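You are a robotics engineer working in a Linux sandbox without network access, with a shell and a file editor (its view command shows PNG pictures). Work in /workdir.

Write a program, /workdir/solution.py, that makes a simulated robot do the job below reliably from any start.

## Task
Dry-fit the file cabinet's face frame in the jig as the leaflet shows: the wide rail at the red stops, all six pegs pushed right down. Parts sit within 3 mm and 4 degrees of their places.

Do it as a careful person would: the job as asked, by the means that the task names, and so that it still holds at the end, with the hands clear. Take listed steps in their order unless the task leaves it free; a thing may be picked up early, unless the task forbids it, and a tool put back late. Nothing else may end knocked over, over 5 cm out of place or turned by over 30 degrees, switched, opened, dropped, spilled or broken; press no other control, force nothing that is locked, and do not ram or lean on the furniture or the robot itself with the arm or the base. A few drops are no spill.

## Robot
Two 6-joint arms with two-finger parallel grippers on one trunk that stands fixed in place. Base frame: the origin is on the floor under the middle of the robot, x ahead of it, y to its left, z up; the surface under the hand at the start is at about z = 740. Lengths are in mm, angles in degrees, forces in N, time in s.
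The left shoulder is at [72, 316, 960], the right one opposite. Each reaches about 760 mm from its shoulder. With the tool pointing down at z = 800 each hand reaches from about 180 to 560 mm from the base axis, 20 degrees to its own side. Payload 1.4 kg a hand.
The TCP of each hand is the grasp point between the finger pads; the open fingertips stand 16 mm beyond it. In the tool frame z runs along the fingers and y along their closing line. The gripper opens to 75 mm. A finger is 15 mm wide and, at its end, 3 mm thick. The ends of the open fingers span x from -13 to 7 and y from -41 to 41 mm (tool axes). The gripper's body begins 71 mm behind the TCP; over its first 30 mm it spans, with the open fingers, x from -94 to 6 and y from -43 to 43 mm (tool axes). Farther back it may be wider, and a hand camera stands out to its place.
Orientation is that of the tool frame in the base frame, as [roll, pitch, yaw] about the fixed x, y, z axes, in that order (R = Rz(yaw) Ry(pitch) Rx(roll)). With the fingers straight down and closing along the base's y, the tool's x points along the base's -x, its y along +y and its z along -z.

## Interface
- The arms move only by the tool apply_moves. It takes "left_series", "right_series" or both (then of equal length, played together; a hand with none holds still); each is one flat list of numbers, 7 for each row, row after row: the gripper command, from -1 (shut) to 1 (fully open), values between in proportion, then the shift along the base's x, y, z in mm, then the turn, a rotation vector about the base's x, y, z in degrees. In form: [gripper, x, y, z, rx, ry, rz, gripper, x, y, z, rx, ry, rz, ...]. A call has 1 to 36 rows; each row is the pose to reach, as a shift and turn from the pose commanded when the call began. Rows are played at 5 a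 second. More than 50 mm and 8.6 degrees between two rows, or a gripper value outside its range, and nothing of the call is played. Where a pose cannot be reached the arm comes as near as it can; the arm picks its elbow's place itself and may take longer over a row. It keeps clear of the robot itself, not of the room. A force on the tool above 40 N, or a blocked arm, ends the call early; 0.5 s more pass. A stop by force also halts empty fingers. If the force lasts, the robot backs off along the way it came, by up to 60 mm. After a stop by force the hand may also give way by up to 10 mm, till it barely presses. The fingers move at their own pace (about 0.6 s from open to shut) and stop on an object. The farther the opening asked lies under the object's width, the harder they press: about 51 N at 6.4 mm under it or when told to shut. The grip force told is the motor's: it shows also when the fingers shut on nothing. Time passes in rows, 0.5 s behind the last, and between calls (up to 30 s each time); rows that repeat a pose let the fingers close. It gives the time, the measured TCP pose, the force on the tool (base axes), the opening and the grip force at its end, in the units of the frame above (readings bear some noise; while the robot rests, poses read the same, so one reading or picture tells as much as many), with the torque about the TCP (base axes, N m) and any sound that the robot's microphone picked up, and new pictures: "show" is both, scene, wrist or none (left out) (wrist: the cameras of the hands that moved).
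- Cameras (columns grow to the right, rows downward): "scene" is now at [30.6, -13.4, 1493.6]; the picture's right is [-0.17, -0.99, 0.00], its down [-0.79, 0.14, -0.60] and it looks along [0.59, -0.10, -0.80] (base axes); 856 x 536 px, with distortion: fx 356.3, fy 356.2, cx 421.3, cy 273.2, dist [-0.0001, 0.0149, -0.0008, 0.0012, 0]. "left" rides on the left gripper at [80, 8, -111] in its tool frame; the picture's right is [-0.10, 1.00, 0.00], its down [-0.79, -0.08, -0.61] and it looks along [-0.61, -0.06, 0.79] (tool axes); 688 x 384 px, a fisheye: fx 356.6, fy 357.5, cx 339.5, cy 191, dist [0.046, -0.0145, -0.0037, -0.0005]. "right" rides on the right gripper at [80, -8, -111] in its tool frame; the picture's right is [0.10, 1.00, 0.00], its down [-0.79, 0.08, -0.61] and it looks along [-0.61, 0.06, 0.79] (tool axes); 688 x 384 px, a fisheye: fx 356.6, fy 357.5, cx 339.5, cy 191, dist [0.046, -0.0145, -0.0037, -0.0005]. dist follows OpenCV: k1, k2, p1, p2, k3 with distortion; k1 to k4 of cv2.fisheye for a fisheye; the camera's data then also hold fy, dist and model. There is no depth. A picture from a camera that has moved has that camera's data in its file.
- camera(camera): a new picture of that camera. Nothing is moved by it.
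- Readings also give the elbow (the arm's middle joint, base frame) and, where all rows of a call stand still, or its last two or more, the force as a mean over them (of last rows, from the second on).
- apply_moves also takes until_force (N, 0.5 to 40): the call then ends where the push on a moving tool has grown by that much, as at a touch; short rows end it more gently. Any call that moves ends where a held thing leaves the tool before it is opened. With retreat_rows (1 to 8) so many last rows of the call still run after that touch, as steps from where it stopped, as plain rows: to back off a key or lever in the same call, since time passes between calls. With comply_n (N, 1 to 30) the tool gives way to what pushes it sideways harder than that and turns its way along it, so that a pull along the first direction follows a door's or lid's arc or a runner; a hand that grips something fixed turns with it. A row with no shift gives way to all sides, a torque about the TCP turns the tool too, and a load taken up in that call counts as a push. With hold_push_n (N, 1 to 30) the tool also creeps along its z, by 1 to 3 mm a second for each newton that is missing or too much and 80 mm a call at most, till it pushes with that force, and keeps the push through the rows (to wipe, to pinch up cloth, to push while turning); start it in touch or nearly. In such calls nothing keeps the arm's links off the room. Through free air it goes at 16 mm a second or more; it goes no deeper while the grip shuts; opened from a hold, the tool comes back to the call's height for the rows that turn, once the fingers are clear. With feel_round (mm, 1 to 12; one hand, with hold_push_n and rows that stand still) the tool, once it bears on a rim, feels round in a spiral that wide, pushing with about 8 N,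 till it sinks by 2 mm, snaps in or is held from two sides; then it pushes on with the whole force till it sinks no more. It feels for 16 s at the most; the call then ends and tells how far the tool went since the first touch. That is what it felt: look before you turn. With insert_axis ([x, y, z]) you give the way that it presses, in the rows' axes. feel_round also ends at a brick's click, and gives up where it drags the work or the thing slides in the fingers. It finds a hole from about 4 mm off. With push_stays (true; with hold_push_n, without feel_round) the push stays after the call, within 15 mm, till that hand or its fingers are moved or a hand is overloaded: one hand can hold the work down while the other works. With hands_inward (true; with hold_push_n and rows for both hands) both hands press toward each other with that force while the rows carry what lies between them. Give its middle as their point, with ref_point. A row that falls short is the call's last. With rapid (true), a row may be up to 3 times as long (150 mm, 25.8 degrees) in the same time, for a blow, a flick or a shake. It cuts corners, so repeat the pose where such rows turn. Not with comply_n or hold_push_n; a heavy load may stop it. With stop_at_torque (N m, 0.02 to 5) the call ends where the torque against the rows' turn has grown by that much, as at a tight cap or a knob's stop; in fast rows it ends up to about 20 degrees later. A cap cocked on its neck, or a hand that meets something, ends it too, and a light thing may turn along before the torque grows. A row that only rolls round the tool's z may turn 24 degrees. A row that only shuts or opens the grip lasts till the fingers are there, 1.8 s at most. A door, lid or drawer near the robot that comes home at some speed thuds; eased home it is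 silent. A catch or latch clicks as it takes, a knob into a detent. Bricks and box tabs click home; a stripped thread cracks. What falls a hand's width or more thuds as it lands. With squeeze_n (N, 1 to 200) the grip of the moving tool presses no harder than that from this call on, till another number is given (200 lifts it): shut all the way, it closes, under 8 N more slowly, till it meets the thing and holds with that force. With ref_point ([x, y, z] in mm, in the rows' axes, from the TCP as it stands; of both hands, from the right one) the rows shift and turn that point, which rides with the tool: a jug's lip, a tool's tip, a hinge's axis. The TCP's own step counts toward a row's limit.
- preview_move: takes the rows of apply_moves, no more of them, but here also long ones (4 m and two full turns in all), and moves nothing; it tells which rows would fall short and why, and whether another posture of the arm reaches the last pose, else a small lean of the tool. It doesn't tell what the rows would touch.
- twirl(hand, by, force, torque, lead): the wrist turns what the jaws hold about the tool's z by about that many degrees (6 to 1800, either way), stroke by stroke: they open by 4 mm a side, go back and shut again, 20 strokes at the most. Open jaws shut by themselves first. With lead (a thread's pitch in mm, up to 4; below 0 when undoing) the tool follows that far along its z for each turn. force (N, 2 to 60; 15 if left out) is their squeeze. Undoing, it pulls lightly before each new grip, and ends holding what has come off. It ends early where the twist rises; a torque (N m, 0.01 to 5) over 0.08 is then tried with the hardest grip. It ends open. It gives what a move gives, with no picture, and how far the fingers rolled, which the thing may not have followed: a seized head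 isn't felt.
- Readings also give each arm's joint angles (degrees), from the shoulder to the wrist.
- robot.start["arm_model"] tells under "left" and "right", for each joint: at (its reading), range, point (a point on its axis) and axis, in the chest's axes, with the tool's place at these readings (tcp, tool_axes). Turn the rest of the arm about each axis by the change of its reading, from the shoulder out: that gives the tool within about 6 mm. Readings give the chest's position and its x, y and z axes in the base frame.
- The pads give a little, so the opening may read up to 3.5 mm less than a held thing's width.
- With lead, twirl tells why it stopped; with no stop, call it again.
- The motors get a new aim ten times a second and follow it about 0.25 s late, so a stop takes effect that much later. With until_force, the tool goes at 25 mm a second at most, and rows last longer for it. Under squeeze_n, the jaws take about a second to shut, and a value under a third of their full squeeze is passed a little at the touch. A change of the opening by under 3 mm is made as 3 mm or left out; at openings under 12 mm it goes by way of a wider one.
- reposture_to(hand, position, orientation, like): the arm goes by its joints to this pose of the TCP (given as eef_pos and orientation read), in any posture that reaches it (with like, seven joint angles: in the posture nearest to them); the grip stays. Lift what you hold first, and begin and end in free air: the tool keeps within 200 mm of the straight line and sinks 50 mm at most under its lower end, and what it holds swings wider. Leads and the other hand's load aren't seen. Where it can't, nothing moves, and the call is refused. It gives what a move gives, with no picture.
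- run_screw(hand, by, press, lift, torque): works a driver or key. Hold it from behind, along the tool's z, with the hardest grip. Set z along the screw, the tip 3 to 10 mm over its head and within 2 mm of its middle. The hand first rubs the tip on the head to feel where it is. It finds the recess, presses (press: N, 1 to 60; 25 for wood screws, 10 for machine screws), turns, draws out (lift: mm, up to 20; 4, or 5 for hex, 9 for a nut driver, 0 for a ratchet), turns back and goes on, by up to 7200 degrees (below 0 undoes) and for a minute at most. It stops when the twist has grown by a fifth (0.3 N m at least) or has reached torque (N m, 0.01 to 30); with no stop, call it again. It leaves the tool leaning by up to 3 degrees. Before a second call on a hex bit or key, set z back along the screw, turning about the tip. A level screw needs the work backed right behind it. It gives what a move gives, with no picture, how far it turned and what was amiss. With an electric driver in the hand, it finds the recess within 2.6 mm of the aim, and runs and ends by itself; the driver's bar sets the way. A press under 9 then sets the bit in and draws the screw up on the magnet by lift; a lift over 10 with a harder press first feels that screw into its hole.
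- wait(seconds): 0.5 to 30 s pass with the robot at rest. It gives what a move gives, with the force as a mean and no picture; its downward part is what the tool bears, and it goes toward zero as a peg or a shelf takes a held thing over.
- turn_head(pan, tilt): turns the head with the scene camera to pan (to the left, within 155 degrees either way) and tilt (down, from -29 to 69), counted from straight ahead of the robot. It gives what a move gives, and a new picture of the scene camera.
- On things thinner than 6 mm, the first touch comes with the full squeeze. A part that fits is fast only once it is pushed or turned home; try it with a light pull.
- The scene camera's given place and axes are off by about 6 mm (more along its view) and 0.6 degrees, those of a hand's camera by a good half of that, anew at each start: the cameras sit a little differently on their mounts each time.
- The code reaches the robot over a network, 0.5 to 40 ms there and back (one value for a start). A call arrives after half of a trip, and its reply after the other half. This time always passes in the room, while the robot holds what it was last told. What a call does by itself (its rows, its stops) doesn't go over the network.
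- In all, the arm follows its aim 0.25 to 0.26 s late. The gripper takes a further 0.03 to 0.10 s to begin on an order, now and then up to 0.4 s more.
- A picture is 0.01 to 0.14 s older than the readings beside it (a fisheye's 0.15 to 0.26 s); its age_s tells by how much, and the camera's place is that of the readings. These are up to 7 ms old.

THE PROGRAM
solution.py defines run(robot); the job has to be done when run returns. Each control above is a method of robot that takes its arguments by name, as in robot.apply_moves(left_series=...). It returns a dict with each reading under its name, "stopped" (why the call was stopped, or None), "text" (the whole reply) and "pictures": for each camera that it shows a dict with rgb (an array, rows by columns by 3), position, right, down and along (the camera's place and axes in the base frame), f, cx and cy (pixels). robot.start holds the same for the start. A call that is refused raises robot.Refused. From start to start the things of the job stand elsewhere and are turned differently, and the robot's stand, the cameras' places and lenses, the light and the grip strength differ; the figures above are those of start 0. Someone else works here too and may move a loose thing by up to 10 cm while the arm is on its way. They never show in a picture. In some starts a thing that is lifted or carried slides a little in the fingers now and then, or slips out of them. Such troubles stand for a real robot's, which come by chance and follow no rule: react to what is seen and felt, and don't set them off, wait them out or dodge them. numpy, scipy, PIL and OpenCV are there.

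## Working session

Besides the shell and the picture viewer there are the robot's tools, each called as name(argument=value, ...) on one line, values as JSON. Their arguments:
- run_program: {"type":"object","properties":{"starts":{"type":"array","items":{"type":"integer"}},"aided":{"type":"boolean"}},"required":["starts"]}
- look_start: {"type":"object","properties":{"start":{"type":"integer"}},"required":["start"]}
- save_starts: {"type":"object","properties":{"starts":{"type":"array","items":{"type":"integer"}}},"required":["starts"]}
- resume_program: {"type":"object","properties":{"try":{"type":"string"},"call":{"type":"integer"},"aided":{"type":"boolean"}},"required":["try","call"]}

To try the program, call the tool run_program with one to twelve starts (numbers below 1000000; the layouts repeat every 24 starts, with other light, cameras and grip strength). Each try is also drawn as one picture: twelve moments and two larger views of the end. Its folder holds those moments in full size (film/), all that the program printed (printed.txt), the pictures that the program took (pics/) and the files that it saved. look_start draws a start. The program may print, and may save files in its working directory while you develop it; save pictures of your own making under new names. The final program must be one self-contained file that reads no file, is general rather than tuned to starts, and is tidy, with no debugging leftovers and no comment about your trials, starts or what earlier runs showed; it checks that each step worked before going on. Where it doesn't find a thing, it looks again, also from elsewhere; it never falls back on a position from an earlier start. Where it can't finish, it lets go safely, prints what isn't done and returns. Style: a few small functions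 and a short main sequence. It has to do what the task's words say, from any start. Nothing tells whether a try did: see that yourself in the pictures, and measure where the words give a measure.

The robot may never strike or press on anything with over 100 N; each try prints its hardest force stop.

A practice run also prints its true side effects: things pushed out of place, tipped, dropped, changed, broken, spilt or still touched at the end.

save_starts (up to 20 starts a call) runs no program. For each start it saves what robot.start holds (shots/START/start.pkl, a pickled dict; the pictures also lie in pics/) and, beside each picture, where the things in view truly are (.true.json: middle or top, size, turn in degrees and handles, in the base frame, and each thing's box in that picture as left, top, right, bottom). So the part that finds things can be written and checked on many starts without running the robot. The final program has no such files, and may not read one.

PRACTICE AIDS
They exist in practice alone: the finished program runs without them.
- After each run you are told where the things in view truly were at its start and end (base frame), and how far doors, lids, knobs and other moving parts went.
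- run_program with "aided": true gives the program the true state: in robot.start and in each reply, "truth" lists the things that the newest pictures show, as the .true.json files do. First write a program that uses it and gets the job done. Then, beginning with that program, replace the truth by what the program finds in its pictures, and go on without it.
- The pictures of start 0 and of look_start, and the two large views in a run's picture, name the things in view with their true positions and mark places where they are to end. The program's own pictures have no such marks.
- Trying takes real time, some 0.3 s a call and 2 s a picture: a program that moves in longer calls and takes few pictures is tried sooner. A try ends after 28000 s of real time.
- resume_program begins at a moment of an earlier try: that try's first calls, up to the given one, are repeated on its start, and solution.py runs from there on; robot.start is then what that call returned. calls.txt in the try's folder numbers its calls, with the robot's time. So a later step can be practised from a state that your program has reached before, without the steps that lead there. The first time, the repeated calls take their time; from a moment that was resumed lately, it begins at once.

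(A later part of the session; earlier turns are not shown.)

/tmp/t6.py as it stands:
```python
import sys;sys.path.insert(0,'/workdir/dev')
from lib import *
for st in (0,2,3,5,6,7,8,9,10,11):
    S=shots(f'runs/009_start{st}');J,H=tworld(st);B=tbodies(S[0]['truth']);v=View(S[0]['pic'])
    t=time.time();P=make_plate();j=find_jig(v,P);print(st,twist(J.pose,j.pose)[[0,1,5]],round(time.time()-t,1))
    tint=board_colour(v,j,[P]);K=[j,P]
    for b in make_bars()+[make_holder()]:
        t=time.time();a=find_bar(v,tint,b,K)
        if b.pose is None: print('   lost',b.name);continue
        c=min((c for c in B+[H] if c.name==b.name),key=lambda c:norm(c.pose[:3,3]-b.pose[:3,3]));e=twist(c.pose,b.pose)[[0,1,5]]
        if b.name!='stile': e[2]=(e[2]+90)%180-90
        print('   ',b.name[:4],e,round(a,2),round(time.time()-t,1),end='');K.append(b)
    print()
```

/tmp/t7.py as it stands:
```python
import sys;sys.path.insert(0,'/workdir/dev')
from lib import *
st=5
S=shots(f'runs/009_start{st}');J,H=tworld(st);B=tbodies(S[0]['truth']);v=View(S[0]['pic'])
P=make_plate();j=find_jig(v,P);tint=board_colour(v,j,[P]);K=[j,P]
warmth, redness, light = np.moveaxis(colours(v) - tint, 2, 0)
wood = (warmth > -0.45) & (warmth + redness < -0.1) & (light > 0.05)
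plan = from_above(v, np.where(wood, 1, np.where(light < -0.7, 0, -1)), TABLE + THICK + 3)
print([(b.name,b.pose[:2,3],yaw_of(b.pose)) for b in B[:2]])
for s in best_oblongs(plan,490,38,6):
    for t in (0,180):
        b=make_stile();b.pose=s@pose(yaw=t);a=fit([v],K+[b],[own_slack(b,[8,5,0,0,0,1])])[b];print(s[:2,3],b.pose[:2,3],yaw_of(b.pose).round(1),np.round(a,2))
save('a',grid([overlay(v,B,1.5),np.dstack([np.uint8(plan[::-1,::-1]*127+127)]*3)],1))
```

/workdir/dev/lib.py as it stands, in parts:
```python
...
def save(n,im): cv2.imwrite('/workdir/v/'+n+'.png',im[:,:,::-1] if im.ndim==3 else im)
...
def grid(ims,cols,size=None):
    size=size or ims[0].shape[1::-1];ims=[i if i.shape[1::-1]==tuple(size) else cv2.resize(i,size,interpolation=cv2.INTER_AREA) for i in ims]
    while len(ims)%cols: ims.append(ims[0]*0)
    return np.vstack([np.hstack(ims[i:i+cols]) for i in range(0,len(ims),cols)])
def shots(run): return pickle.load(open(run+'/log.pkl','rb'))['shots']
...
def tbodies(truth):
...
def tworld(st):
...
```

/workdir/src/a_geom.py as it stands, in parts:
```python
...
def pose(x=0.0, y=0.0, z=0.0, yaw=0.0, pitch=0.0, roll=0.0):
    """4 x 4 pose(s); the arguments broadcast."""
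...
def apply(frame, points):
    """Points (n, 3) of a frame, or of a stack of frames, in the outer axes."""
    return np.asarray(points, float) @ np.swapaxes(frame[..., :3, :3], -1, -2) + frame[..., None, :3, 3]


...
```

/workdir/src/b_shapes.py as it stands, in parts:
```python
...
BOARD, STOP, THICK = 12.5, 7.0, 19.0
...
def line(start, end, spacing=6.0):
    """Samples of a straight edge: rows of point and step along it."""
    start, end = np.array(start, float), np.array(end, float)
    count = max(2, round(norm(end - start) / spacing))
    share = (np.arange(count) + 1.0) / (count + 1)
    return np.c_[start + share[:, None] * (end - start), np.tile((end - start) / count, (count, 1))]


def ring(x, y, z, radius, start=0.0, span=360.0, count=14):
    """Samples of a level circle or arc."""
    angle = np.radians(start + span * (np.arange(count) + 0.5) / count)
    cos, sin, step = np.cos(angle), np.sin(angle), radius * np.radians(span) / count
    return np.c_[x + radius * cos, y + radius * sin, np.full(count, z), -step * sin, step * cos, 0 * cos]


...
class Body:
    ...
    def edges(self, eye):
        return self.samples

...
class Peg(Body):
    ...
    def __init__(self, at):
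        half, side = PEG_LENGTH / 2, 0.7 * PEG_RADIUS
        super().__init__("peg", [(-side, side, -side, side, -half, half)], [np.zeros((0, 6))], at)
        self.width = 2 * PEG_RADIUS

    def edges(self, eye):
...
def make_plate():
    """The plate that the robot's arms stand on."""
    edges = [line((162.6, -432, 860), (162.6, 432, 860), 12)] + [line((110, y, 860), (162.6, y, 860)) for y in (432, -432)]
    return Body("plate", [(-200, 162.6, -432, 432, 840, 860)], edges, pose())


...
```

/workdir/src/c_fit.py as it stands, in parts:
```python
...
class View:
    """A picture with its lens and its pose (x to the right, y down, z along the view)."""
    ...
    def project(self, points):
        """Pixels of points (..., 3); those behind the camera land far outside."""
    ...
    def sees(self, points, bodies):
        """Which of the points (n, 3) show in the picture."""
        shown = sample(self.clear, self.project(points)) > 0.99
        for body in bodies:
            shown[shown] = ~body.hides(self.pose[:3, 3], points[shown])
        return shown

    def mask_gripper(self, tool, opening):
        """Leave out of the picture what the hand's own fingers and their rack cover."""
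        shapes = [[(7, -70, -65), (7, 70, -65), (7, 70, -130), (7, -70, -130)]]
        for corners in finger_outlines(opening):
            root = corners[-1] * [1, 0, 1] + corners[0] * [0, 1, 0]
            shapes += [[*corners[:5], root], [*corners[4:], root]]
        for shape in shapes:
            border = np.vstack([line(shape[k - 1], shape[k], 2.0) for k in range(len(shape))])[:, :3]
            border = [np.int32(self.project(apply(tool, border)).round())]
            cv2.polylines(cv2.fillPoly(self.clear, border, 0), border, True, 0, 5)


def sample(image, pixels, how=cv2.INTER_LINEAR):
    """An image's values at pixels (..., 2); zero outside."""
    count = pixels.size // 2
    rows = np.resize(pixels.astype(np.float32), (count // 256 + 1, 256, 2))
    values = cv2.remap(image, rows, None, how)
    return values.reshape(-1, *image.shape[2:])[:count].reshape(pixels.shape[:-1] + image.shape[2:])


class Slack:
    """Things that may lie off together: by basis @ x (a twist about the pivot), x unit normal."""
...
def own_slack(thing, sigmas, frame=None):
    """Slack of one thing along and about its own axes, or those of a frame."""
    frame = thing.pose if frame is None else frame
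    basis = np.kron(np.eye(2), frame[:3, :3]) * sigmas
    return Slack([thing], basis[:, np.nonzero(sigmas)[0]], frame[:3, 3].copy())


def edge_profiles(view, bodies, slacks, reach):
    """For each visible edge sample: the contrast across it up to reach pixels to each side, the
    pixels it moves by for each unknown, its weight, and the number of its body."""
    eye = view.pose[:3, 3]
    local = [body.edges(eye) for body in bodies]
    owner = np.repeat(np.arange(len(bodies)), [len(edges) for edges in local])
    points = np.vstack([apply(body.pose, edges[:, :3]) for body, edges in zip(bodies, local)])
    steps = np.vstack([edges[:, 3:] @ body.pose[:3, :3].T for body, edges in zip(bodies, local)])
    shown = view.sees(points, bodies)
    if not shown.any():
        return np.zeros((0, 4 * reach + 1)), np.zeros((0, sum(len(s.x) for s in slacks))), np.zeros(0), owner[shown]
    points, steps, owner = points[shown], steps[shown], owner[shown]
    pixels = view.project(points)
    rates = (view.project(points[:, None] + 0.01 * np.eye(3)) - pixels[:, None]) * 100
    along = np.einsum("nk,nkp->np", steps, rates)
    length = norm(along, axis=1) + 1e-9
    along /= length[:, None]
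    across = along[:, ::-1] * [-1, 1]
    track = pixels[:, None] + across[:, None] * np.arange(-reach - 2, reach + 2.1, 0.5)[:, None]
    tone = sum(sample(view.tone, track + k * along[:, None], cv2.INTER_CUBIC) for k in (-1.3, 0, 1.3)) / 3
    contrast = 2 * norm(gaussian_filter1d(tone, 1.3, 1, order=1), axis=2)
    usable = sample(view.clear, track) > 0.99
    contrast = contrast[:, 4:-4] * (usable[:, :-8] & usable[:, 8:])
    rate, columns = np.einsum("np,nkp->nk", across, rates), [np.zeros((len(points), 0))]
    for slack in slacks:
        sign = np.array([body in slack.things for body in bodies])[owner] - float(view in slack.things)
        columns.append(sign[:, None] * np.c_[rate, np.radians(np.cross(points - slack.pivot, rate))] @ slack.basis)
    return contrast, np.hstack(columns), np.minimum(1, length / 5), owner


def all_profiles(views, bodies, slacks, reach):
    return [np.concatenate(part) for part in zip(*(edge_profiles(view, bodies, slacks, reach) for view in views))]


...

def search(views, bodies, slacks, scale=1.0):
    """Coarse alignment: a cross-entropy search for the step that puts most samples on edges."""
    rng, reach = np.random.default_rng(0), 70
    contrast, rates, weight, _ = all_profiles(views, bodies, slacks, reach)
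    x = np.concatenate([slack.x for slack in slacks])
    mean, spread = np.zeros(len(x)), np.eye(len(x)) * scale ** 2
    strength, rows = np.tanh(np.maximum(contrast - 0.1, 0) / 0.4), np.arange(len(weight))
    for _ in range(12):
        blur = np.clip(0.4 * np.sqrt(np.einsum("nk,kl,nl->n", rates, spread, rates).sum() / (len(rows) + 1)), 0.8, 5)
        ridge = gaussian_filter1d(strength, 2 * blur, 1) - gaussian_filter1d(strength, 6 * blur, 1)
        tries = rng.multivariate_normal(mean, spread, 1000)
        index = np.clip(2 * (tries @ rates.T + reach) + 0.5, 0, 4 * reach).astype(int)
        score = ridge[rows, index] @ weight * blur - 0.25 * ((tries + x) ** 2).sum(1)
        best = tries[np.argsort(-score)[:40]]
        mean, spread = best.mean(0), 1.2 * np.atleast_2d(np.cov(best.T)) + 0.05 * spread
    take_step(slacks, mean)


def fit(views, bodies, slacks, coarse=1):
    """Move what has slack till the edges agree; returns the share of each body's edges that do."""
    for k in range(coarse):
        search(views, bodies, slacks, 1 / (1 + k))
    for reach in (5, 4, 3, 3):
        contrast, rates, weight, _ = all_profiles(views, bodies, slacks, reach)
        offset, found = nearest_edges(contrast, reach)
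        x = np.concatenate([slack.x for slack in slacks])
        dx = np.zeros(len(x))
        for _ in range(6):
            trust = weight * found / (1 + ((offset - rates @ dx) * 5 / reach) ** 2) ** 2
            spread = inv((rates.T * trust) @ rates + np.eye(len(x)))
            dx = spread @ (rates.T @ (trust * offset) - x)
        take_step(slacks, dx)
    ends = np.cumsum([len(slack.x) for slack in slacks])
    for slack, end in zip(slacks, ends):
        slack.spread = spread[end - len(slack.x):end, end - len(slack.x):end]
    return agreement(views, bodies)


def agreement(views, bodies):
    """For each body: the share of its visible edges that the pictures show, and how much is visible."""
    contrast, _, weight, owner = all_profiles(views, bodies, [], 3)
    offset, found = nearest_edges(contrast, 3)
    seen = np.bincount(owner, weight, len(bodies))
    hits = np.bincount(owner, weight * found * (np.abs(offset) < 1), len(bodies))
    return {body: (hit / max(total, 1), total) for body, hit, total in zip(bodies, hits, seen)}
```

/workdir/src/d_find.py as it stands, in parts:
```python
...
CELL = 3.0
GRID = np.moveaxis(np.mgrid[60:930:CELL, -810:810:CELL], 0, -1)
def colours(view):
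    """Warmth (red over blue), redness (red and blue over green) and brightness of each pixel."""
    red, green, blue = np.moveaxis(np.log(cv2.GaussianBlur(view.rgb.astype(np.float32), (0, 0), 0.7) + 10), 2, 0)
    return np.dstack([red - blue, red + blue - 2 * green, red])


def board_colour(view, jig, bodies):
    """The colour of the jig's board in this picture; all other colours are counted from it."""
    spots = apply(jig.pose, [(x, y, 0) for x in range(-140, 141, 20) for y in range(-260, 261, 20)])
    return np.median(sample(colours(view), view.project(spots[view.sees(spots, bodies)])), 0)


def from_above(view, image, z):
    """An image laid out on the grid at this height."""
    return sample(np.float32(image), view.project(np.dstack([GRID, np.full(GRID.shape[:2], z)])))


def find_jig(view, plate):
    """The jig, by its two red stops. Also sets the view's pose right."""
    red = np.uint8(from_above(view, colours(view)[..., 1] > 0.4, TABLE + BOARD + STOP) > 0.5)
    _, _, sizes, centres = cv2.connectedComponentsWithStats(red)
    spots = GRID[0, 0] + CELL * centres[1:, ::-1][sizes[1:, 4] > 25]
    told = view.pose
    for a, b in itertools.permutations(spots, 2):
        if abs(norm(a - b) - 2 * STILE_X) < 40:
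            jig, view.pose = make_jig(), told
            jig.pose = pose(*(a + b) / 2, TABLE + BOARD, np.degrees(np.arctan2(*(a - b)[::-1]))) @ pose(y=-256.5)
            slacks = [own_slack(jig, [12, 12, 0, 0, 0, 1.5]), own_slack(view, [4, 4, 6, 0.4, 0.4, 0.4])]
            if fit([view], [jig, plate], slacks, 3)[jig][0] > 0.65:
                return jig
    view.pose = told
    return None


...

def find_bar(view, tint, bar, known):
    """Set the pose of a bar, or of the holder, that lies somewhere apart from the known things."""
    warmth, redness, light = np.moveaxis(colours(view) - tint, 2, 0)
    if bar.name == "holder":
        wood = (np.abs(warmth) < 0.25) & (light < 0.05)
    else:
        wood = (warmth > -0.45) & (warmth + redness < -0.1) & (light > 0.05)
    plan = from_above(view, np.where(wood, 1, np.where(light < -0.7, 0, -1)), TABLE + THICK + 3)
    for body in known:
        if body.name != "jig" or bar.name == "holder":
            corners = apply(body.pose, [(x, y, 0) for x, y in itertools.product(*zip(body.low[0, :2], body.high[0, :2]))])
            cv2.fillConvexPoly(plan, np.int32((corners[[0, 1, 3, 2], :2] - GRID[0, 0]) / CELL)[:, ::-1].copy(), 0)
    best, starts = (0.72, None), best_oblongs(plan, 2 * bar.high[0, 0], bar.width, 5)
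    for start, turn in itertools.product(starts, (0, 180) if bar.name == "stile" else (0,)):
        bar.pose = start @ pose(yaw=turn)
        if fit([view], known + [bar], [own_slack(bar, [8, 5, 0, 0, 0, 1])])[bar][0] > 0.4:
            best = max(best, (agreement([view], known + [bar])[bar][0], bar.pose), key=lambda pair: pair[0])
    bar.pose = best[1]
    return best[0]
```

View /workdir/v/a.png

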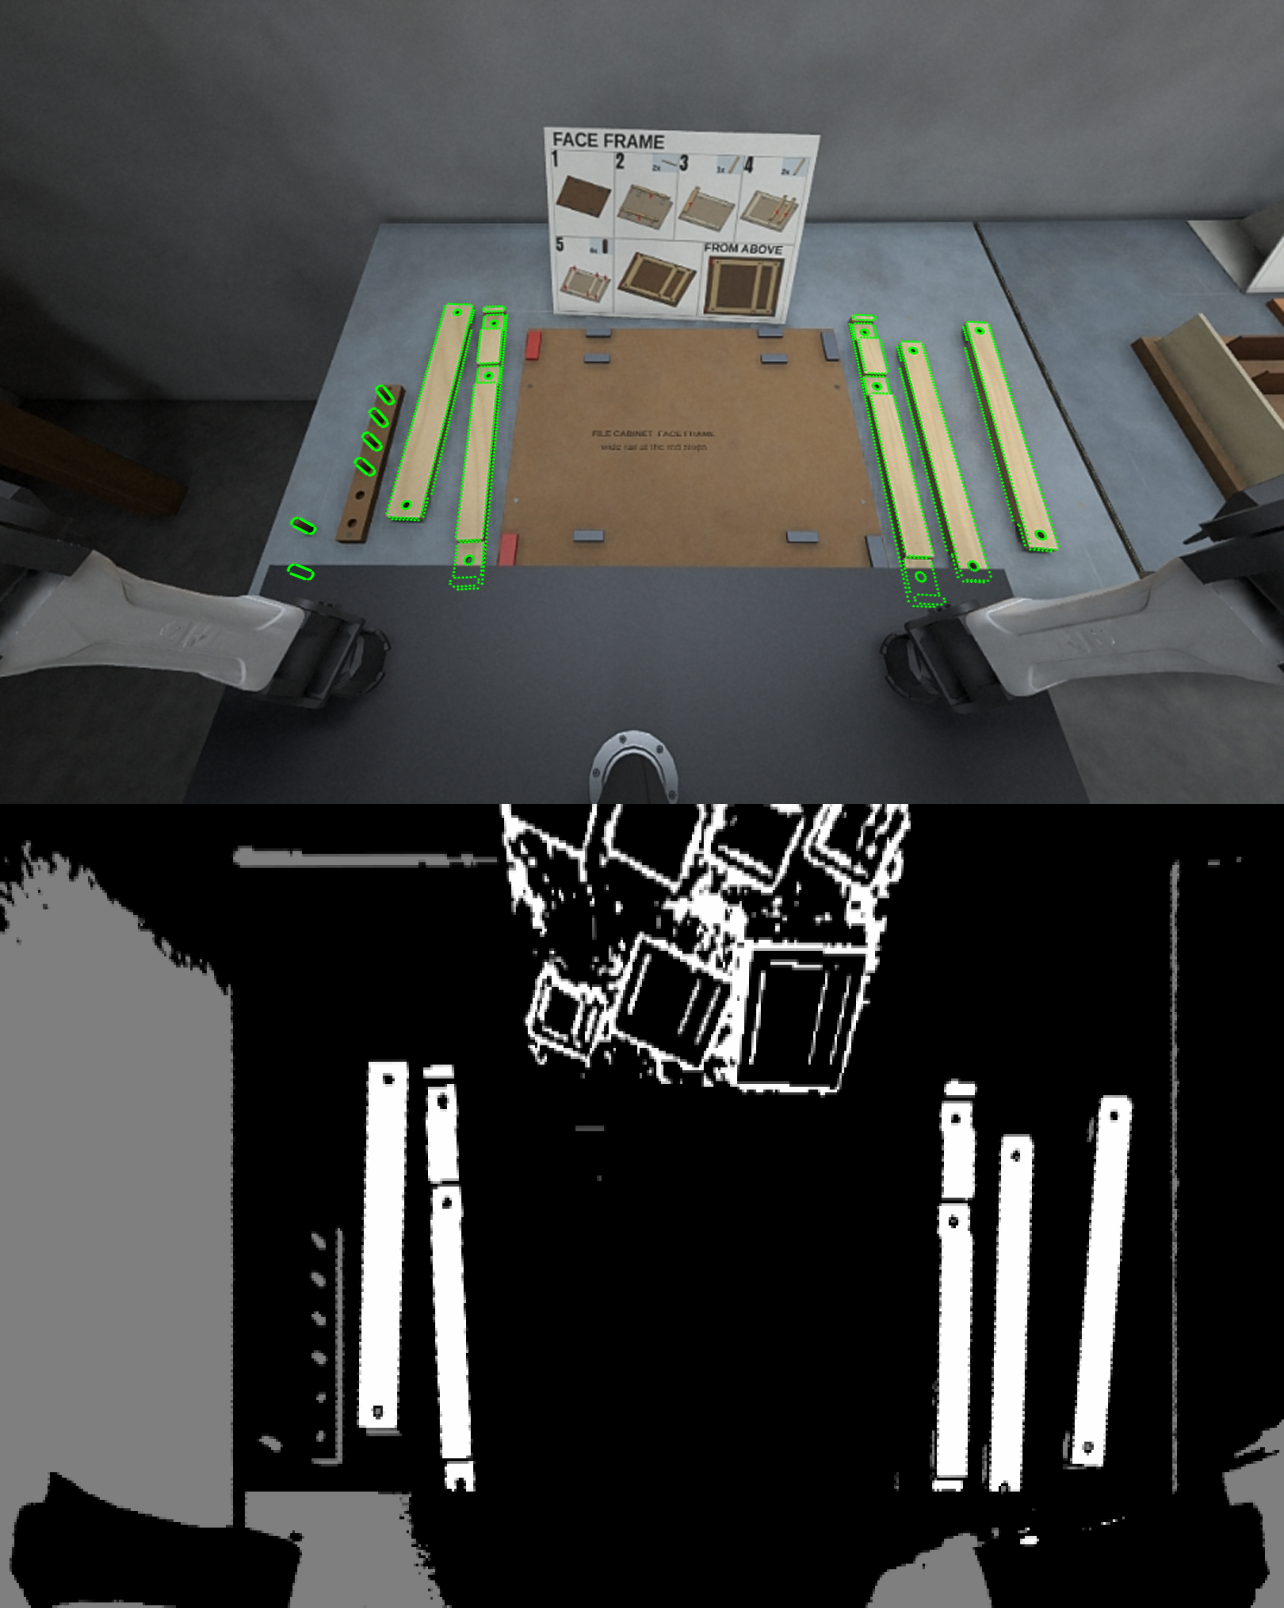

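```bash
cd /workdir; python3 - <<'E'
s=open('src/b_shapes.py').read()
s=s.replace('''    """Samples of a straight edge: rows of point and step along it."""
    start, end = np.array(start, float), np.array(end, float)
    count = max(2, round(norm(end - start) / spacing))
    share = (np.arange(count) + 1.0) / (count + 1)
    return np.c_[start + share[:, None] * (end - start), np.tile((end - start) / count, (count, 1))]''','''    """Samples of a straight edge: rows of point, step along it and weight, which is less on long edges."""
    way = np.subtract(end, start)
    count, weight = max(2, round(norm(way) / spacing)), np.sqrt(40 / max(norm(way), 40))
    share = (np.arange(count) + 1.0) / (count + 1)
    return np.c_[start + share[:, None] * way, np.tile([*way / count, weight], (count, 1))]''')
s=s.replace("-step * sin, step * cos, 0 * cos]","-step * sin, step * cos, np.tile([0, 1], (count, 1))]").replace("np.zeros((0, 6))","np.zeros((0, 7))")
open('src/b_shapes.py','w').write(s)
s=open('src/c_fit.py').read()
s=s.replace("edges[:, 3:] @","edges[:, 3:6] @").replace("points, steps, owner = points[shown], steps[shown], owner[shown]","points, steps, owner, weight = points[shown], steps[shown], owner[shown], np.vstack(local)[shown, 6]").replace("np.minimum(1, length / 5), owner","weight * np.minimum(1, length / 5), owner")
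s=s.replace('''    if not shown.any():
        return np.zeros((0, 4 * reach + 1)), np.zeros((0, sum(len(s.x) for s in slacks))), np.zeros(0), owner[shown]
''','')
open('src/c_fit.py','w').write(s)
s=open('src/d_find.py').read()
s=s.replace('''    plan = from_above(view, np.where(wood, 1, np.where(light < -0.7, 0, -1)), TABLE + THICK + 3)
    for body in known:
        if body.name != "jig" or bar.name == "holder":
            corners = apply(body.pose, [(x, y, 0) for x, y in itertools.product(*zip(body.low[0, :2], body.high[0, :2]))])
            cv2.fillConvexPoly(plan, np.int32((corners[[0, 1, 3, 2], :2] - GRID[0, 0]) / CELL)[:, ::-1].copy(), 0)
''','''    values = np.where(wood, 1, -1).astype(np.int16)
    for body in known:
        if body.name != "jig" or bar.name == "holder":
            view.paint(values, body, 0)
    plan = from_above(view, values, TABLE + THICK + 3)
''')
open('src/d_find.py','w').write(s)
s=open('src/c_fit.py').read()
s=s.replace('''    def mask_gripper''','''    def fill(self, image, corners, value, margin=1):
        """Fill in an image what a flat shape with these corners covers."""
        border = np.vstack([line(corners[k - 1], corners[k], 3.0) for k in range(len(corners))])[:, :3]
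        border = [np.int32(self.project(border).round())]
        cv2.polylines(cv2.fillPoly(image, border, value), border, True, value, margin)

    def paint(self, image, body, value):
        """Fill in an image what the top of a body covers."""
        (x0, y0, _), (x1, y1, z) = body.low[0], body.high.max(0)
        self.fill(image, apply(body.pose, [(x0, y0, z), (x1, y0, z), (x1, y1, z), (x0, y1, z)]), value)

    def mask_gripper''').replace('''            border = np.vstack([line(shape[k - 1], shape[k], 2.0) for k in range(len(shape))])[:, :3]
            border = [np.int32(self.project(apply(tool, border)).round())]
            cv2.polylines(cv2.fillPoly(self.clear, border, 0), border, True, 0, 5)''','''            self.fill(self.clear, apply(tool, shape), 0, 5)''')
open('src/c_fit.py','w').write(s)
E
sed -i 's/^plan = .*/val=np.where(wood,1,-1).astype(np.int16);v.paint(val,P,0);plan=from_above(v,val,762)/' /tmp/t7.py; python3 /tmp/t7.py; python3 /tmp/t6.py | sed 's/  */ /g; s/0\././g'
```

```text
[('stile', array([403., 243.]), np.float64(3.0000000000000004)), ('stile', array([ 384., -399.]), np.float64(-2.0))]
[403.75 240.71] [402.71 243.01] 3.1 [ 0.94 85.87]
[403.75 240.71] [414.35 243.57] -176.9 [ 0.61 91.51]
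[ 384.92 -395.08] [ 383.07 -398.34] -1.5 [ 0.97 81.13]
[ 384.92 -395.08] [ 380.47 -398.3 ] 178.5 [ 0.63 81.44]
[ 330.09 -465.27] [ 324.64 -466.47] -2.4 [ 0.54 71.38]
[ 330.09 -465.27] [ 325.09 -466.5 ] 177.6 [ 0.47 72.71]
[ 381.75 -578.73] [ 394.71 -582.08] -5.3 [  0.46 109.74]
[ 381.75 -578.73] [ 382.78 -580.98] 174.6 [  0.39 116.23]
[494.31 322.01] [491.2  319.31] -2.1 [ 0.33 96.  ]
[494.31 322.01] [497.32 319.03] 177.9 [ 0.34 99.39]
[902.83 -90.35] [905.93 -89.57] 10.1 [ 0.4  68.42]
[902.83 -90.35] [908.46 -89.36] -169.9 [ 0.38 70.5 ]
0 [1.39 .11 -.46] 1.2
 stil [7.55 .16 .06] .97 2.6 stil [12.97 -.75 -.68] .91 2.7 wide [13.71 -.49 -.65] .8 1.2 narr [ 7.04 1.72 -.24] .96 1.0 narr [ 7.21 1.61 -.03] .87 .6 hold [13.41 -1.29 -.13] .97 3.0
2 [.12 .1 .03] 1.1
 stil [-. -. .28] .96 2.6 stil [ .1 .11 -.37] .95 2.7 wide [ .54 -1.15 .25] .83 1.3 narr [ .74 -.36 -.45] .81 .9 narr [ .26 -.06 -.48] .8 .6 hold [-.29 -2.98 -. ] .93 2.9
3 [-.27 -.8 .03] .8
 stil [ .29 -.95 .09] .99 2.3 stil [ .01 -1.16 -.46] .95 2.4 wide [ .07 -2.25 -.19] .8 1.2 narr [-.09 -.68 -.44] .91 .9 narr [-.38 -.92 -.19] .95 .6 hold [-.73 -3.14 .08] .94 3.0
5 [-.32 .4 .01] .9
 stil [-.93 .66 .52] .97 2.2 stil [-.29 .01 .15] .94 2.8 wide [ .15 -.39 -.12] .8 1.5 narr [-1.08 -.37 -.36] .9 1.9 narr [-.01 .18 -.3 ] .89 2.3 hold [-.08 -1.11 .01] .96 2.3
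6 [.15 .32 .02] .8
 stil [ .46 .78 -.26] .93 2.3 stil [-.61 .82 -.24] .92 3.1 wide [-.64 . .08] .9 1.3 narr [ .74 -.11 .25] .89 1.1 narr [ 1.48 -.23 .52] .88 .7 hold [-.65 -1.69 .05] .8 2.6
7 [ .44 16.28 -.21] .9
 stil [-.39 18.11 -.4 ] .95 2.2 stil [ 2.5 16.84 -.2 ] .91 2.5 wide [ 2.89 17.59 -.01] .81 1.1 narr [ .42 19. -.12] .81 .9 narr [-2.66 21.18 .12] .77 .6 hold [ 1.26 16.37 .22] .81 2.6
8 [ .56 -1.88 .03] 1.0
 stil [ .32 -1.04 -.23] .95 2.6 stil [ .25 -2.48 .09] .94 2.8 wide [-.06 -2.92 .38] .8 1.1 narr [ .71 -.65 .1 ] .81 1.0 narr [ 1.14 -.96 -.23] .81 .6 hold [-.07 -5.18 .13] .78 3.1
9 [-.44 .86 .04] 1.0
 stil [.26 1.1 .24] .99 2.7 stil [-.14 .28 -.12] .96 2.7 wide [-.39 .29 -.01] .8 1.4 narr [.07 .08 .3 ] .92 1.1 narr [ .29 .3 -.03] .91 .7 hold [-1.18 -1.12 .01] .97 2.8
10 [-.87 .78 -.04] .9
 stil [-1.16 .78 -.34] .95 2.6 stil [-.41 .25 .45] .93 2.8 wide [-1.16 -.05 -.43] .8 1.3 narr [-.71 1.62 -.12] .93 1.0 narr [-.56 .61 -.21] .88 .6 hold [-.75 -.96 -.01] .9 2.8
11 [-.33 -.81 .01] 1.1
 stil [-.21 -.13 -.11] .98 3.1 stil [ .01 -1.49 .24] .96 3.3 wide [-.8 -1.63 .01] .79 1.3 narr [-.11 -.32 -.55] .81 1.0 narr [-.32 -1.03 .32] .81 .6 hold [-.6 -3.66 .05] .76 3.0
```

```bash
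cd /workdir; python3 - <<'E'
s=open('src/d_find.py').read()
s=s.replace('''            slacks = [own_slack(jig, [12, 12, 0, 0, 0, 1.5]), own_slack(view, [4, 4, 6, 0.4, 0.4, 0.4])]
            if fit([view], [jig, plate], slacks, 3)[jig][0] > 0.65:
                return jig
''','''            view.paint(view.clear, plate, 0)
            fit([view], [jig], [own_slack(jig, [10, 10, 0, 0, 0, 1.5])], 2)
            share = fit([view], [jig], [own_slack(view, [5, 5, 8, 0.5, 0.5, 0.5], pose(*jig.pose[:3, 3]))], 2)[jig][0]
            view.clear[:] = 1
            if share > 0.7:
                fit([view], [plate], [Slack([view, jig], np.diag([8, 4, 0, 0, 0, 0.5])[:, [0, 1, 5]])], 2)
                return jig
''').replace("best, starts = (0.72, None)","best, starts = (0.68, None)")
s=s.replace('''        if fit([view], known + [bar], [own_slack(bar, [8, 5, 0, 0, 0, 1])])[bar][0] > 0.4:
            best = max(best, (agreement([view], known + [bar])[bar][0], bar.pose), key=lambda pair: pair[0])
''','''        share = fit([view], [bar], [own_slack(bar, [8, 5, 0, 0, 0, 1])], 1, known)[bar][0]
        best = max(best, (share, bar.pose), key=lambda pair: pair[0])
''')
s=s.replace('''            view.paint(view.clear, plate, 0)
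            fit([view], [jig], [own_slack(jig, [10, 10, 0, 0, 0, 1.5])], 2)
            share = fit([view], [jig], [own_slack(view, [5, 5, 8, 0.5, 0.5, 0.5], pose(*jig.pose[:3, 3]))], 2)[jig][0]
            view.clear[:] = 1
            if share > 0.7:
''','''            fit([view], [jig], [own_slack(jig, [10, 10, 0, 0, 0, 1.5])], 2, [plate])
            slack = own_slack(view, [5, 5, 8, 0.5, 0.5, 0.5], jig.pose)
            if fit([view], [jig], [slack], 2, [plate])[jig][0] > 0.7:
''')
open('src/d_find.py','w').write(s)
s=open('src/c_fit.py').read()
s=s.replace("def edge_profiles(view, bodies, slacks, reach):","def edge_profiles(view, bodies, others, slacks, reach):").replace("shown = view.sees(points, bodies)\n","shown = view.sees(points, [*bodies, *others])\n")
s=s.replace('''def all_profiles(views, bodies, slacks, reach):
    return [np.concatenate(part) for part in zip(*(edge_profiles(view, bodies, slacks, reach) for view in views))]''','''def all_profiles(views, *details):
    return [np.concatenate(part) for part in zip(*(edge_profiles(view, *details) for view in views))]''')
s=s.replace("def search(views, bodies, slacks, scale=1.0):","def search(views, bodies, others, slacks, scale):").replace("all_profiles(views, bodies, slacks, reach)","all_profiles(views, bodies, others, slacks, reach)")
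s=s.replace('''def fit(views, bodies, slacks, coarse=1):
    """Move what has slack till the edges agree; returns the share of each body's edges that do."""''','''def fit(views, bodies, slacks, coarse=1, others=()):
    """Move what has slack till the bodies' edges agree with the pictures; the others only hide them."""''').replace("search(views, bodies, slacks, 1 /","search(views, bodies, others, slacks, 1 /").replace("return agreement(views, bodies)","return agreement(views, bodies, others)").replace("def agreement(views, bodies):","def agreement(views, bodies, others=()):").replace("all_profiles(views, bodies, [], 3)","all_profiles(views, bodies, others, [], 3)")
open('src/c_fit.py','w').write(s)
E
python3 /tmp/t6.py | sed 's/  */ /g; s/0\././g'
```

```text
0 [-.16 1. -.16] 1.3
 stil [-1.18 1.52 .43] .97 .9 stil [ .69 9.87 -.34] .91 .7 wide [ .82 9.94 -.34] .8 .3 narr [-.59 11.96 .13] .98 .2 narr [-.99 11.62 .34] .88 .1 hold [.28 9.16 .14] .97 .3
2 [ .38 -1.59 .04] 1.2
 stil [ .25 -2.11 .38] .96 .8 stil [ .39 -1.15 -.42] .95 .7 wide [ .78 -3.33 .39] .83 .3 narr [ .44 -.96 -.57] .81 .2 narr [ .93 -1.39 -.52] .81 .1 hold [-.15 -5.25 .08] .95 .4
3 [ -.56 -16.87 .1 ] .9
 stil [ .33 -17.38 .11] .99 .8 stil [ -.51 -17.53 -.54] .94 .6 wide [ -.25 -18.77 -.24] .8 .2 narr [ -.04 -17.61 -.15] .95 .2 narr [ .13 -17.86 -.43] .91 .1 hold [ -1.19 -19.85 -.01] .94 .3
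5 [ .75 -1.13 -.02] .9
 stil [-.07 -.49 .4 ] .97 .7 stil [ .84 -1.92 .27] .94 .8 wide [ .91 -2.17 .08] .8 .4 narr [ .66 -.53 -.47] .9 .4 narr [16.06 -1.97 -.53] .72 .4 hold [ .41 -3.19 .19] .97 .3
6 [-.11 -.77 .09] .9
 stil [ .71 -.14 -.3 ] .93 .8 stil [-1.01 -1. -.26] .92 .6 wide [-1.62 -2.14 .02] .89 .2 narr [ 1.11 -1.27 .13] .88 .2 narr [ 2.37 -1.71 .41] .86 .1 hold [-.85 -4.24 .03] .78 .3
7 [ 1.13 13.53 -.09] 1.1
 stil [ .84 14.75 -.53] .95 .7 stil [ 2.04 13.93 -.23] .94 .6 wide [ 2.76 14.09 .05] .82 .3 narr [ .56 15.99 -.05] .84 .2 narr [ .84 15.17 -.26] .82 .1 hold [ .96 12.41 .36] .8 .3
8 [ .48 -1.72 .04] 1.2
 stil [ .24 -.99 -.19] .95 1.0 stil [ .17 -2.18 .09] .94 1.0 wide [-.1 -2.59 .35] .8 .3 narr [ .68 -.55 .09] .81 .2 narr [ 1.04 -.89 -.17] .81 .1 hold [-.11 -4.61 .32] .82 .4
9 [-.18 2.36 .01] 1.2
 stil [.37 3.02 .19] .99 .9 stil [ .23 1.3 -.03] .96 .7 wide [-.06 1.24 .04] .8 .3 narr [. 2.55 .23] .92 .2 narr [ .5 2.46 -.09] .91 .2 hold [-.89 -.18 .16] .96 .3
10 [-.71 -.19 -.04] 1.1
 stil [-1.07 .08 -.4 ] .95 .9 stil [-.16 -1.04 .52] .93 .7 wide [-.92 -1.5 -.39] .8 .3 narr [-.74 1.24 -.22] .93 .2 narr [-.53 .07 -.33] .88 .1 hold [-.63 -2.49 .04] .9 .3
11 [-.33 -.62 .05] 1.2
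 stil [-.05 -.07 -.1 ] .97 .9 stil [-.27 -1.41 .24] .96 .8 wide [-1.09 -1.65 -.01] .79 .3 narr [ .08 -.34 -.58] .81 .2 narr [-.13 -1.13 .32] .8 .1 hold [-.92 -3.76 .01] .75 .4
```

```bash
cd /workdir; python3 - <<'E'
s=open('src/d_find.py').read()
s=s.replace("np.diag([8, 4, 0, 0, 0, 0.5])[:, [0, 1, 5]]","np.diag([8, 0, 0, 0, 0, 0.5])[:, [0, 5]]").replace("[8, 5, 0, 0, 0, 1])], 1, known)","[12, 5, 0, 0, 0, 1])], 2, known)")
s+='''

def floor_under(spots, bodies):
    """The height of what lies at each of these places (n, 2)."""
    floor = np.full(len(spots), TABLE)
    for body in bodies:
        local = apply(inv(body.pose), np.c_[spots, np.full(len(spots), body.pose[2, 3])])
        for low, high in zip(body.low, body.high):
            inside = ((local[:, :2] > low[:2]) & (local[:, :2] < high[:2])).all(1)
            floor[inside] = np.maximum(floor[inside], body.pose[2, 3] + high[2])
    return floor


def peg_marks(view):
    """1 where a picture has the pegs' colour, -1 where it has not, 0 where it cannot tell."""
    warmth, redness, _ = np.moveaxis(colours(view) - view.tint, 2, 0)
    walnut = (warmth > -0.3) & (redness > 0.08) & (cv2.dilate(redness, np.ones((5, 5))) < 0.4)
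    return np.where(walnut, 1, -1).astype(np.float32) * view.clear


def find_pegs(views, known, sockets, where):
    """Pegs that stand in the sockets (poses), or stand or lie at the grid's cells that are marked."""
    marks, spots, found = [peg_marks(view) for view in views], GRID[where], []
    seeds = [sample(mark, view.project(np.c_[spots, np.full(len(spots), TABLE + z)])) > 0.5
             for view, mark in zip(views, marks) for z in (6, 20, 38)]
    spots = spots[np.any(seeds, 0)]
    floor = floor_under(spots, known)
    lying = pose(*spots.T[..., None], floor[:, None] + PEG_RADIUS, np.arange(0, 180, 15), 90).reshape(-1, 4, 4)
    guesses = np.concatenate([sockets, pose(*spots.T, floor + PEG_LENGTH / 2), lying])
    liking = np.repeat([0.15, 0.08, 0], [len(sockets), len(spots), len(lying)])
    axes = apply(guesses, [(0, 0, z) for z in np.linspace(-17, 17, 6)])
    likely = sum(sample(mark, view.project(axes[:, 2:5])) for view, mark in zip(views, marks)).sum(1) > 0
    guesses, liking, axes = guesses[likely], liking[likely], axes[likely]
    pixels = [view.project(axes) for view in views]
    shown = [view.sees(axes.reshape(-1, 3), known).reshape(axes.shape[:2]) for view in views]
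    while len(guesses):
        score = sum(sample(*pair) * seen for *pair, seen in zip(marks, pixels, shown)).sum(1) / (sum(shown).sum(1) + 3)
        best = np.argmax(score + liking)
        if score[best] < 0.3:
            break
        peg = Peg(guesses[best])
        upright = peg.pose[2, 2] > 0.5
        slack = own_slack(peg, [2.5, 2.5, 0.5, 0, 0, 0 if upright else 8], pose(*peg.pose[:3, 3]))
        share, amount = fit(views, [peg], [slack], 1, known + found)[peg]
        if share > 0.6 and amount > 4:
            found.append(peg)
            for view, mark in zip(views, marks):
                for across in ([7, 0, 0], [0, 7, 0], [5, 5, 0], [5, -5, 0]):
                    view.fill(mark, apply(peg.pose, [[1], [-1], [-1], [1]] * np.array(across) + [[0, 0, 21]] * np.array([[1], [1], [-1], [-1]])), 0)
        liking[norm(guesses[:, :2, 3] - guesses[best, :2, 3], axis=1) < (10 if found[-1:] == [peg] else 5)] = -9
    return found
'''
s=s.replace("def find_bar(view, tint, bar, known)","def find_bar(view, bar, known)").replace("colours(view) - tint","colours(view) - view.tint")
s=s.replace("        if score[best] < 0.3:","        if score[best] + liking[best] < 0.35:")
open('src/d_find.py','w').write(s)
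E
cat > /tmp/t8.py <<'E'
import sys;sys.path.insert(0,'/workdir/dev')
from lib import *
D=pickle.load(open('dev/wfits.pkl','rb'));ims=[]
for st in (0,2,3,5,6,7,8,9,10,11):
    S=shots(f'runs/009_start{st}');J,H=tworld(st);B=tbodies(S[0]['truth'])
    for s in S[1:3]:
        for b in tbodies(s['truth']):
            if all(norm(b.pose[:3,3]-c.pose[:3,3])>5 for c in B): B.append(b)
    K=[J,H,make_plate()]+[b for b in B if b.name!='peg'];TP=[b for b in B if b.name=='peg'];V=[]
    for k in (0,3,1,2):
        v=View(S[k]['pic'])
        if k: d=[d for d in D if d['st']==st and d['k']==k][0];v.pose=d['view'];v.mask_gripper(d['T'],75)
        else: fit([v],K,[own_slack(v,[4,4,6,.4,.4,.4])],2)
        v.tint=board_colour(v,J,K) if k in(0,3) else V[1].tint;V.append(v)
    for VV in (V,V[:1],V[:2],V[2:3]):
        t=time.time();F=find_pegs(VV,K,H.pose@pose(HOLDER_X,0,26),(GRID[...,0]<700)&(GRID[...,1]>-600))
        e=[min(norm(f.pose[:3,3]-p.pose[:3,3]) for p in TP) for f in F]
        print(st,len(VV),len(TP),len(F),np.round(e,1),[f.pose[:3,3].round() for f,x in zip(F,e) if x>5],round(time.time()-t,1))
    if st in(2,5,9):
        for v in V[1:]: ims.append(np.uint8(v.rgb*(.5+.0*v.clear[...,None])+(peg_marks(v)>0)[...,None]*[120,0,120]))
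save('a',grid(ims,3,(620,346)))
E
python3 /tmp/t8.py
```

```text
0 4 6 6 [0.2 1.1 0.1 0.9 0.5 0.3] [] 0.5
0 1 6 6 [4.2 0.5 0.3 0.4 2.9 0.4] [] 0.2
0 2 6 6 [ 2.9  0.6  0.5  0.7  0.2 16. ] [array([369., 435., 746.])] 0.3
0 1 6 6 [ 0.7  0.8 15.3  0.5  1.   0.8] [array([381., 407., 780.])] 0.2
2 4 6 7 [  1.4   0.4   0.6   0.4   1.8   1.1 516.1] [array([699.,  27., 760.])] 0.6
2 1 6 6 [  2.1   2.1   0.3   0.4   1.5 516.1] [array([699.,  27., 760.])] 0.2
2 2 6 7 [  0.4   1.    2.1   0.3   1.    2.1 516.1] [array([699.,  27., 760.])] 0.3
2 1 6 3 [ 0.3  0.5 10.1] [array([421., 456., 746.])] 0.1
3 4 6 6 [0.7 1.3 0.8 1.  0.4 0.7] [] 0.5
3 1 6 6 [1.6 0.4 0.3 0.3 0.2 0.5] [] 0.2
3 2 6 6 [0.7 0.7 0.5 1.6 0.3 0.7] [] 0.3
3 1 6 4 [ 14.2   0.8 213.7 213.2] [array([285., 456., 780.]), array([468., 243., 746.]), array([420., 243., 746.])] 0.2
5 4 6 6 [  0.1   0.3   0.2   0.8   0.2 568.1] [array([ 648., -129.,  760.])] 0.5
5 1 6 5 [  1.9   0.2   0.1  16.  568.1] [array([408., 399., 780.]), array([ 648., -129.,  760.])] 0.2
5 2 6 6 [  0.6   0.7   0.6   1.9   0.3 568.1] [array([ 648., -129.,  760.])] 0.3
5 1 6 5 [ 0.8 14.2 14.3  0.3  0.3] [array([327., 406., 780.]), array([369., 406., 780.])] 0.2
6 4 6 6 [0.2 0.3 1.1 0.4 0.6 0.5] [] 0.6
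6 1 6 6 [ 4.2  0.3  0.3  0.3  0.2 23.5] [array([534., 519., 746.])] 0.3
6 2 6 6 [0.3 0.4 4.2 2.4 0.3 0.3] [] 0.4
6 1 6 4 [15.2 14.7  0.4  0.5] [array([281., 504., 780.]), array([325., 504., 780.])] 0.2
7 4 6 6 [0.1 0.3 0.2 0.2 2.2 0.7] [] 1.1
7 1 6 6 [3.2 0.5 0.5 0.5 0.4 0.4] [] 0.5
7 2 6 6 [0.3 0.3 0.3 0.4 3.2 0.5] [] 0.7
7 1 6 3 [ 1.4 14.3 14.8] [array([284., 504., 780.]), array([324., 504., 780.])] 0.1
8 4 6 6 [0.5 0.6 0.3 0.3 0.7 2.3] [] 0.5
8 1 6 6 [2.3 1.  0.4 1.7 0.2 0.4] [] 0.2
8 2 6 6 [1.1 0.3 0.3 0.2 2.3 1.7] [] 0.3
8 1 6 4 [  0.5  15.4   0.7 312.8] [array([373., 553., 780.]), array([569., 222., 758.])] 0.1
9 4 6 6 [0.3 0.3 0.6 1.3 0.2 0.5] [] 0.6
9 1 6 5 [1.3 2.  0.4 0.3 5.7] [array([449., 378., 760.])] 0.2
9 2 6 6 [0.6 0.5 1.4 4.3 1.3 0.3] [] 0.3
9 1 6 7 [  1.    1.9   0.6  15.7   0.9   0.4 208.8] [array([456., 407., 780.]), array([546., 193., 746.])] 0.4
10 4 6 6 [0.3 0.6 0.3 0.3 0.4 0.4] [] 0.6
10 1 6 6 [0.7 2.7 0.3 0.5 0.2 0.4] [] 0.2
10 2 6 6 [1.1 0.5 2.4 0.4 0.6 0.4] [] 0.3
10 1 6 4 [14.9  3.8  0.6  0.8] [array([382., 406., 780.])] 0.1
11 4 6 6 [0.1 0.2 0.3 0.4 0.3 0.3] [] 0.6
11 1 6 6 [1.3 1.8 0.4 0.4 0.3 0.3] [] 0.2
11 2 6 6 [2.2 0.7 0.4 0.3 1.3 9.6] [array([369., 524., 760.])] 0.3
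11 1 6 2 [0.6 0.9] [] 0.1
```

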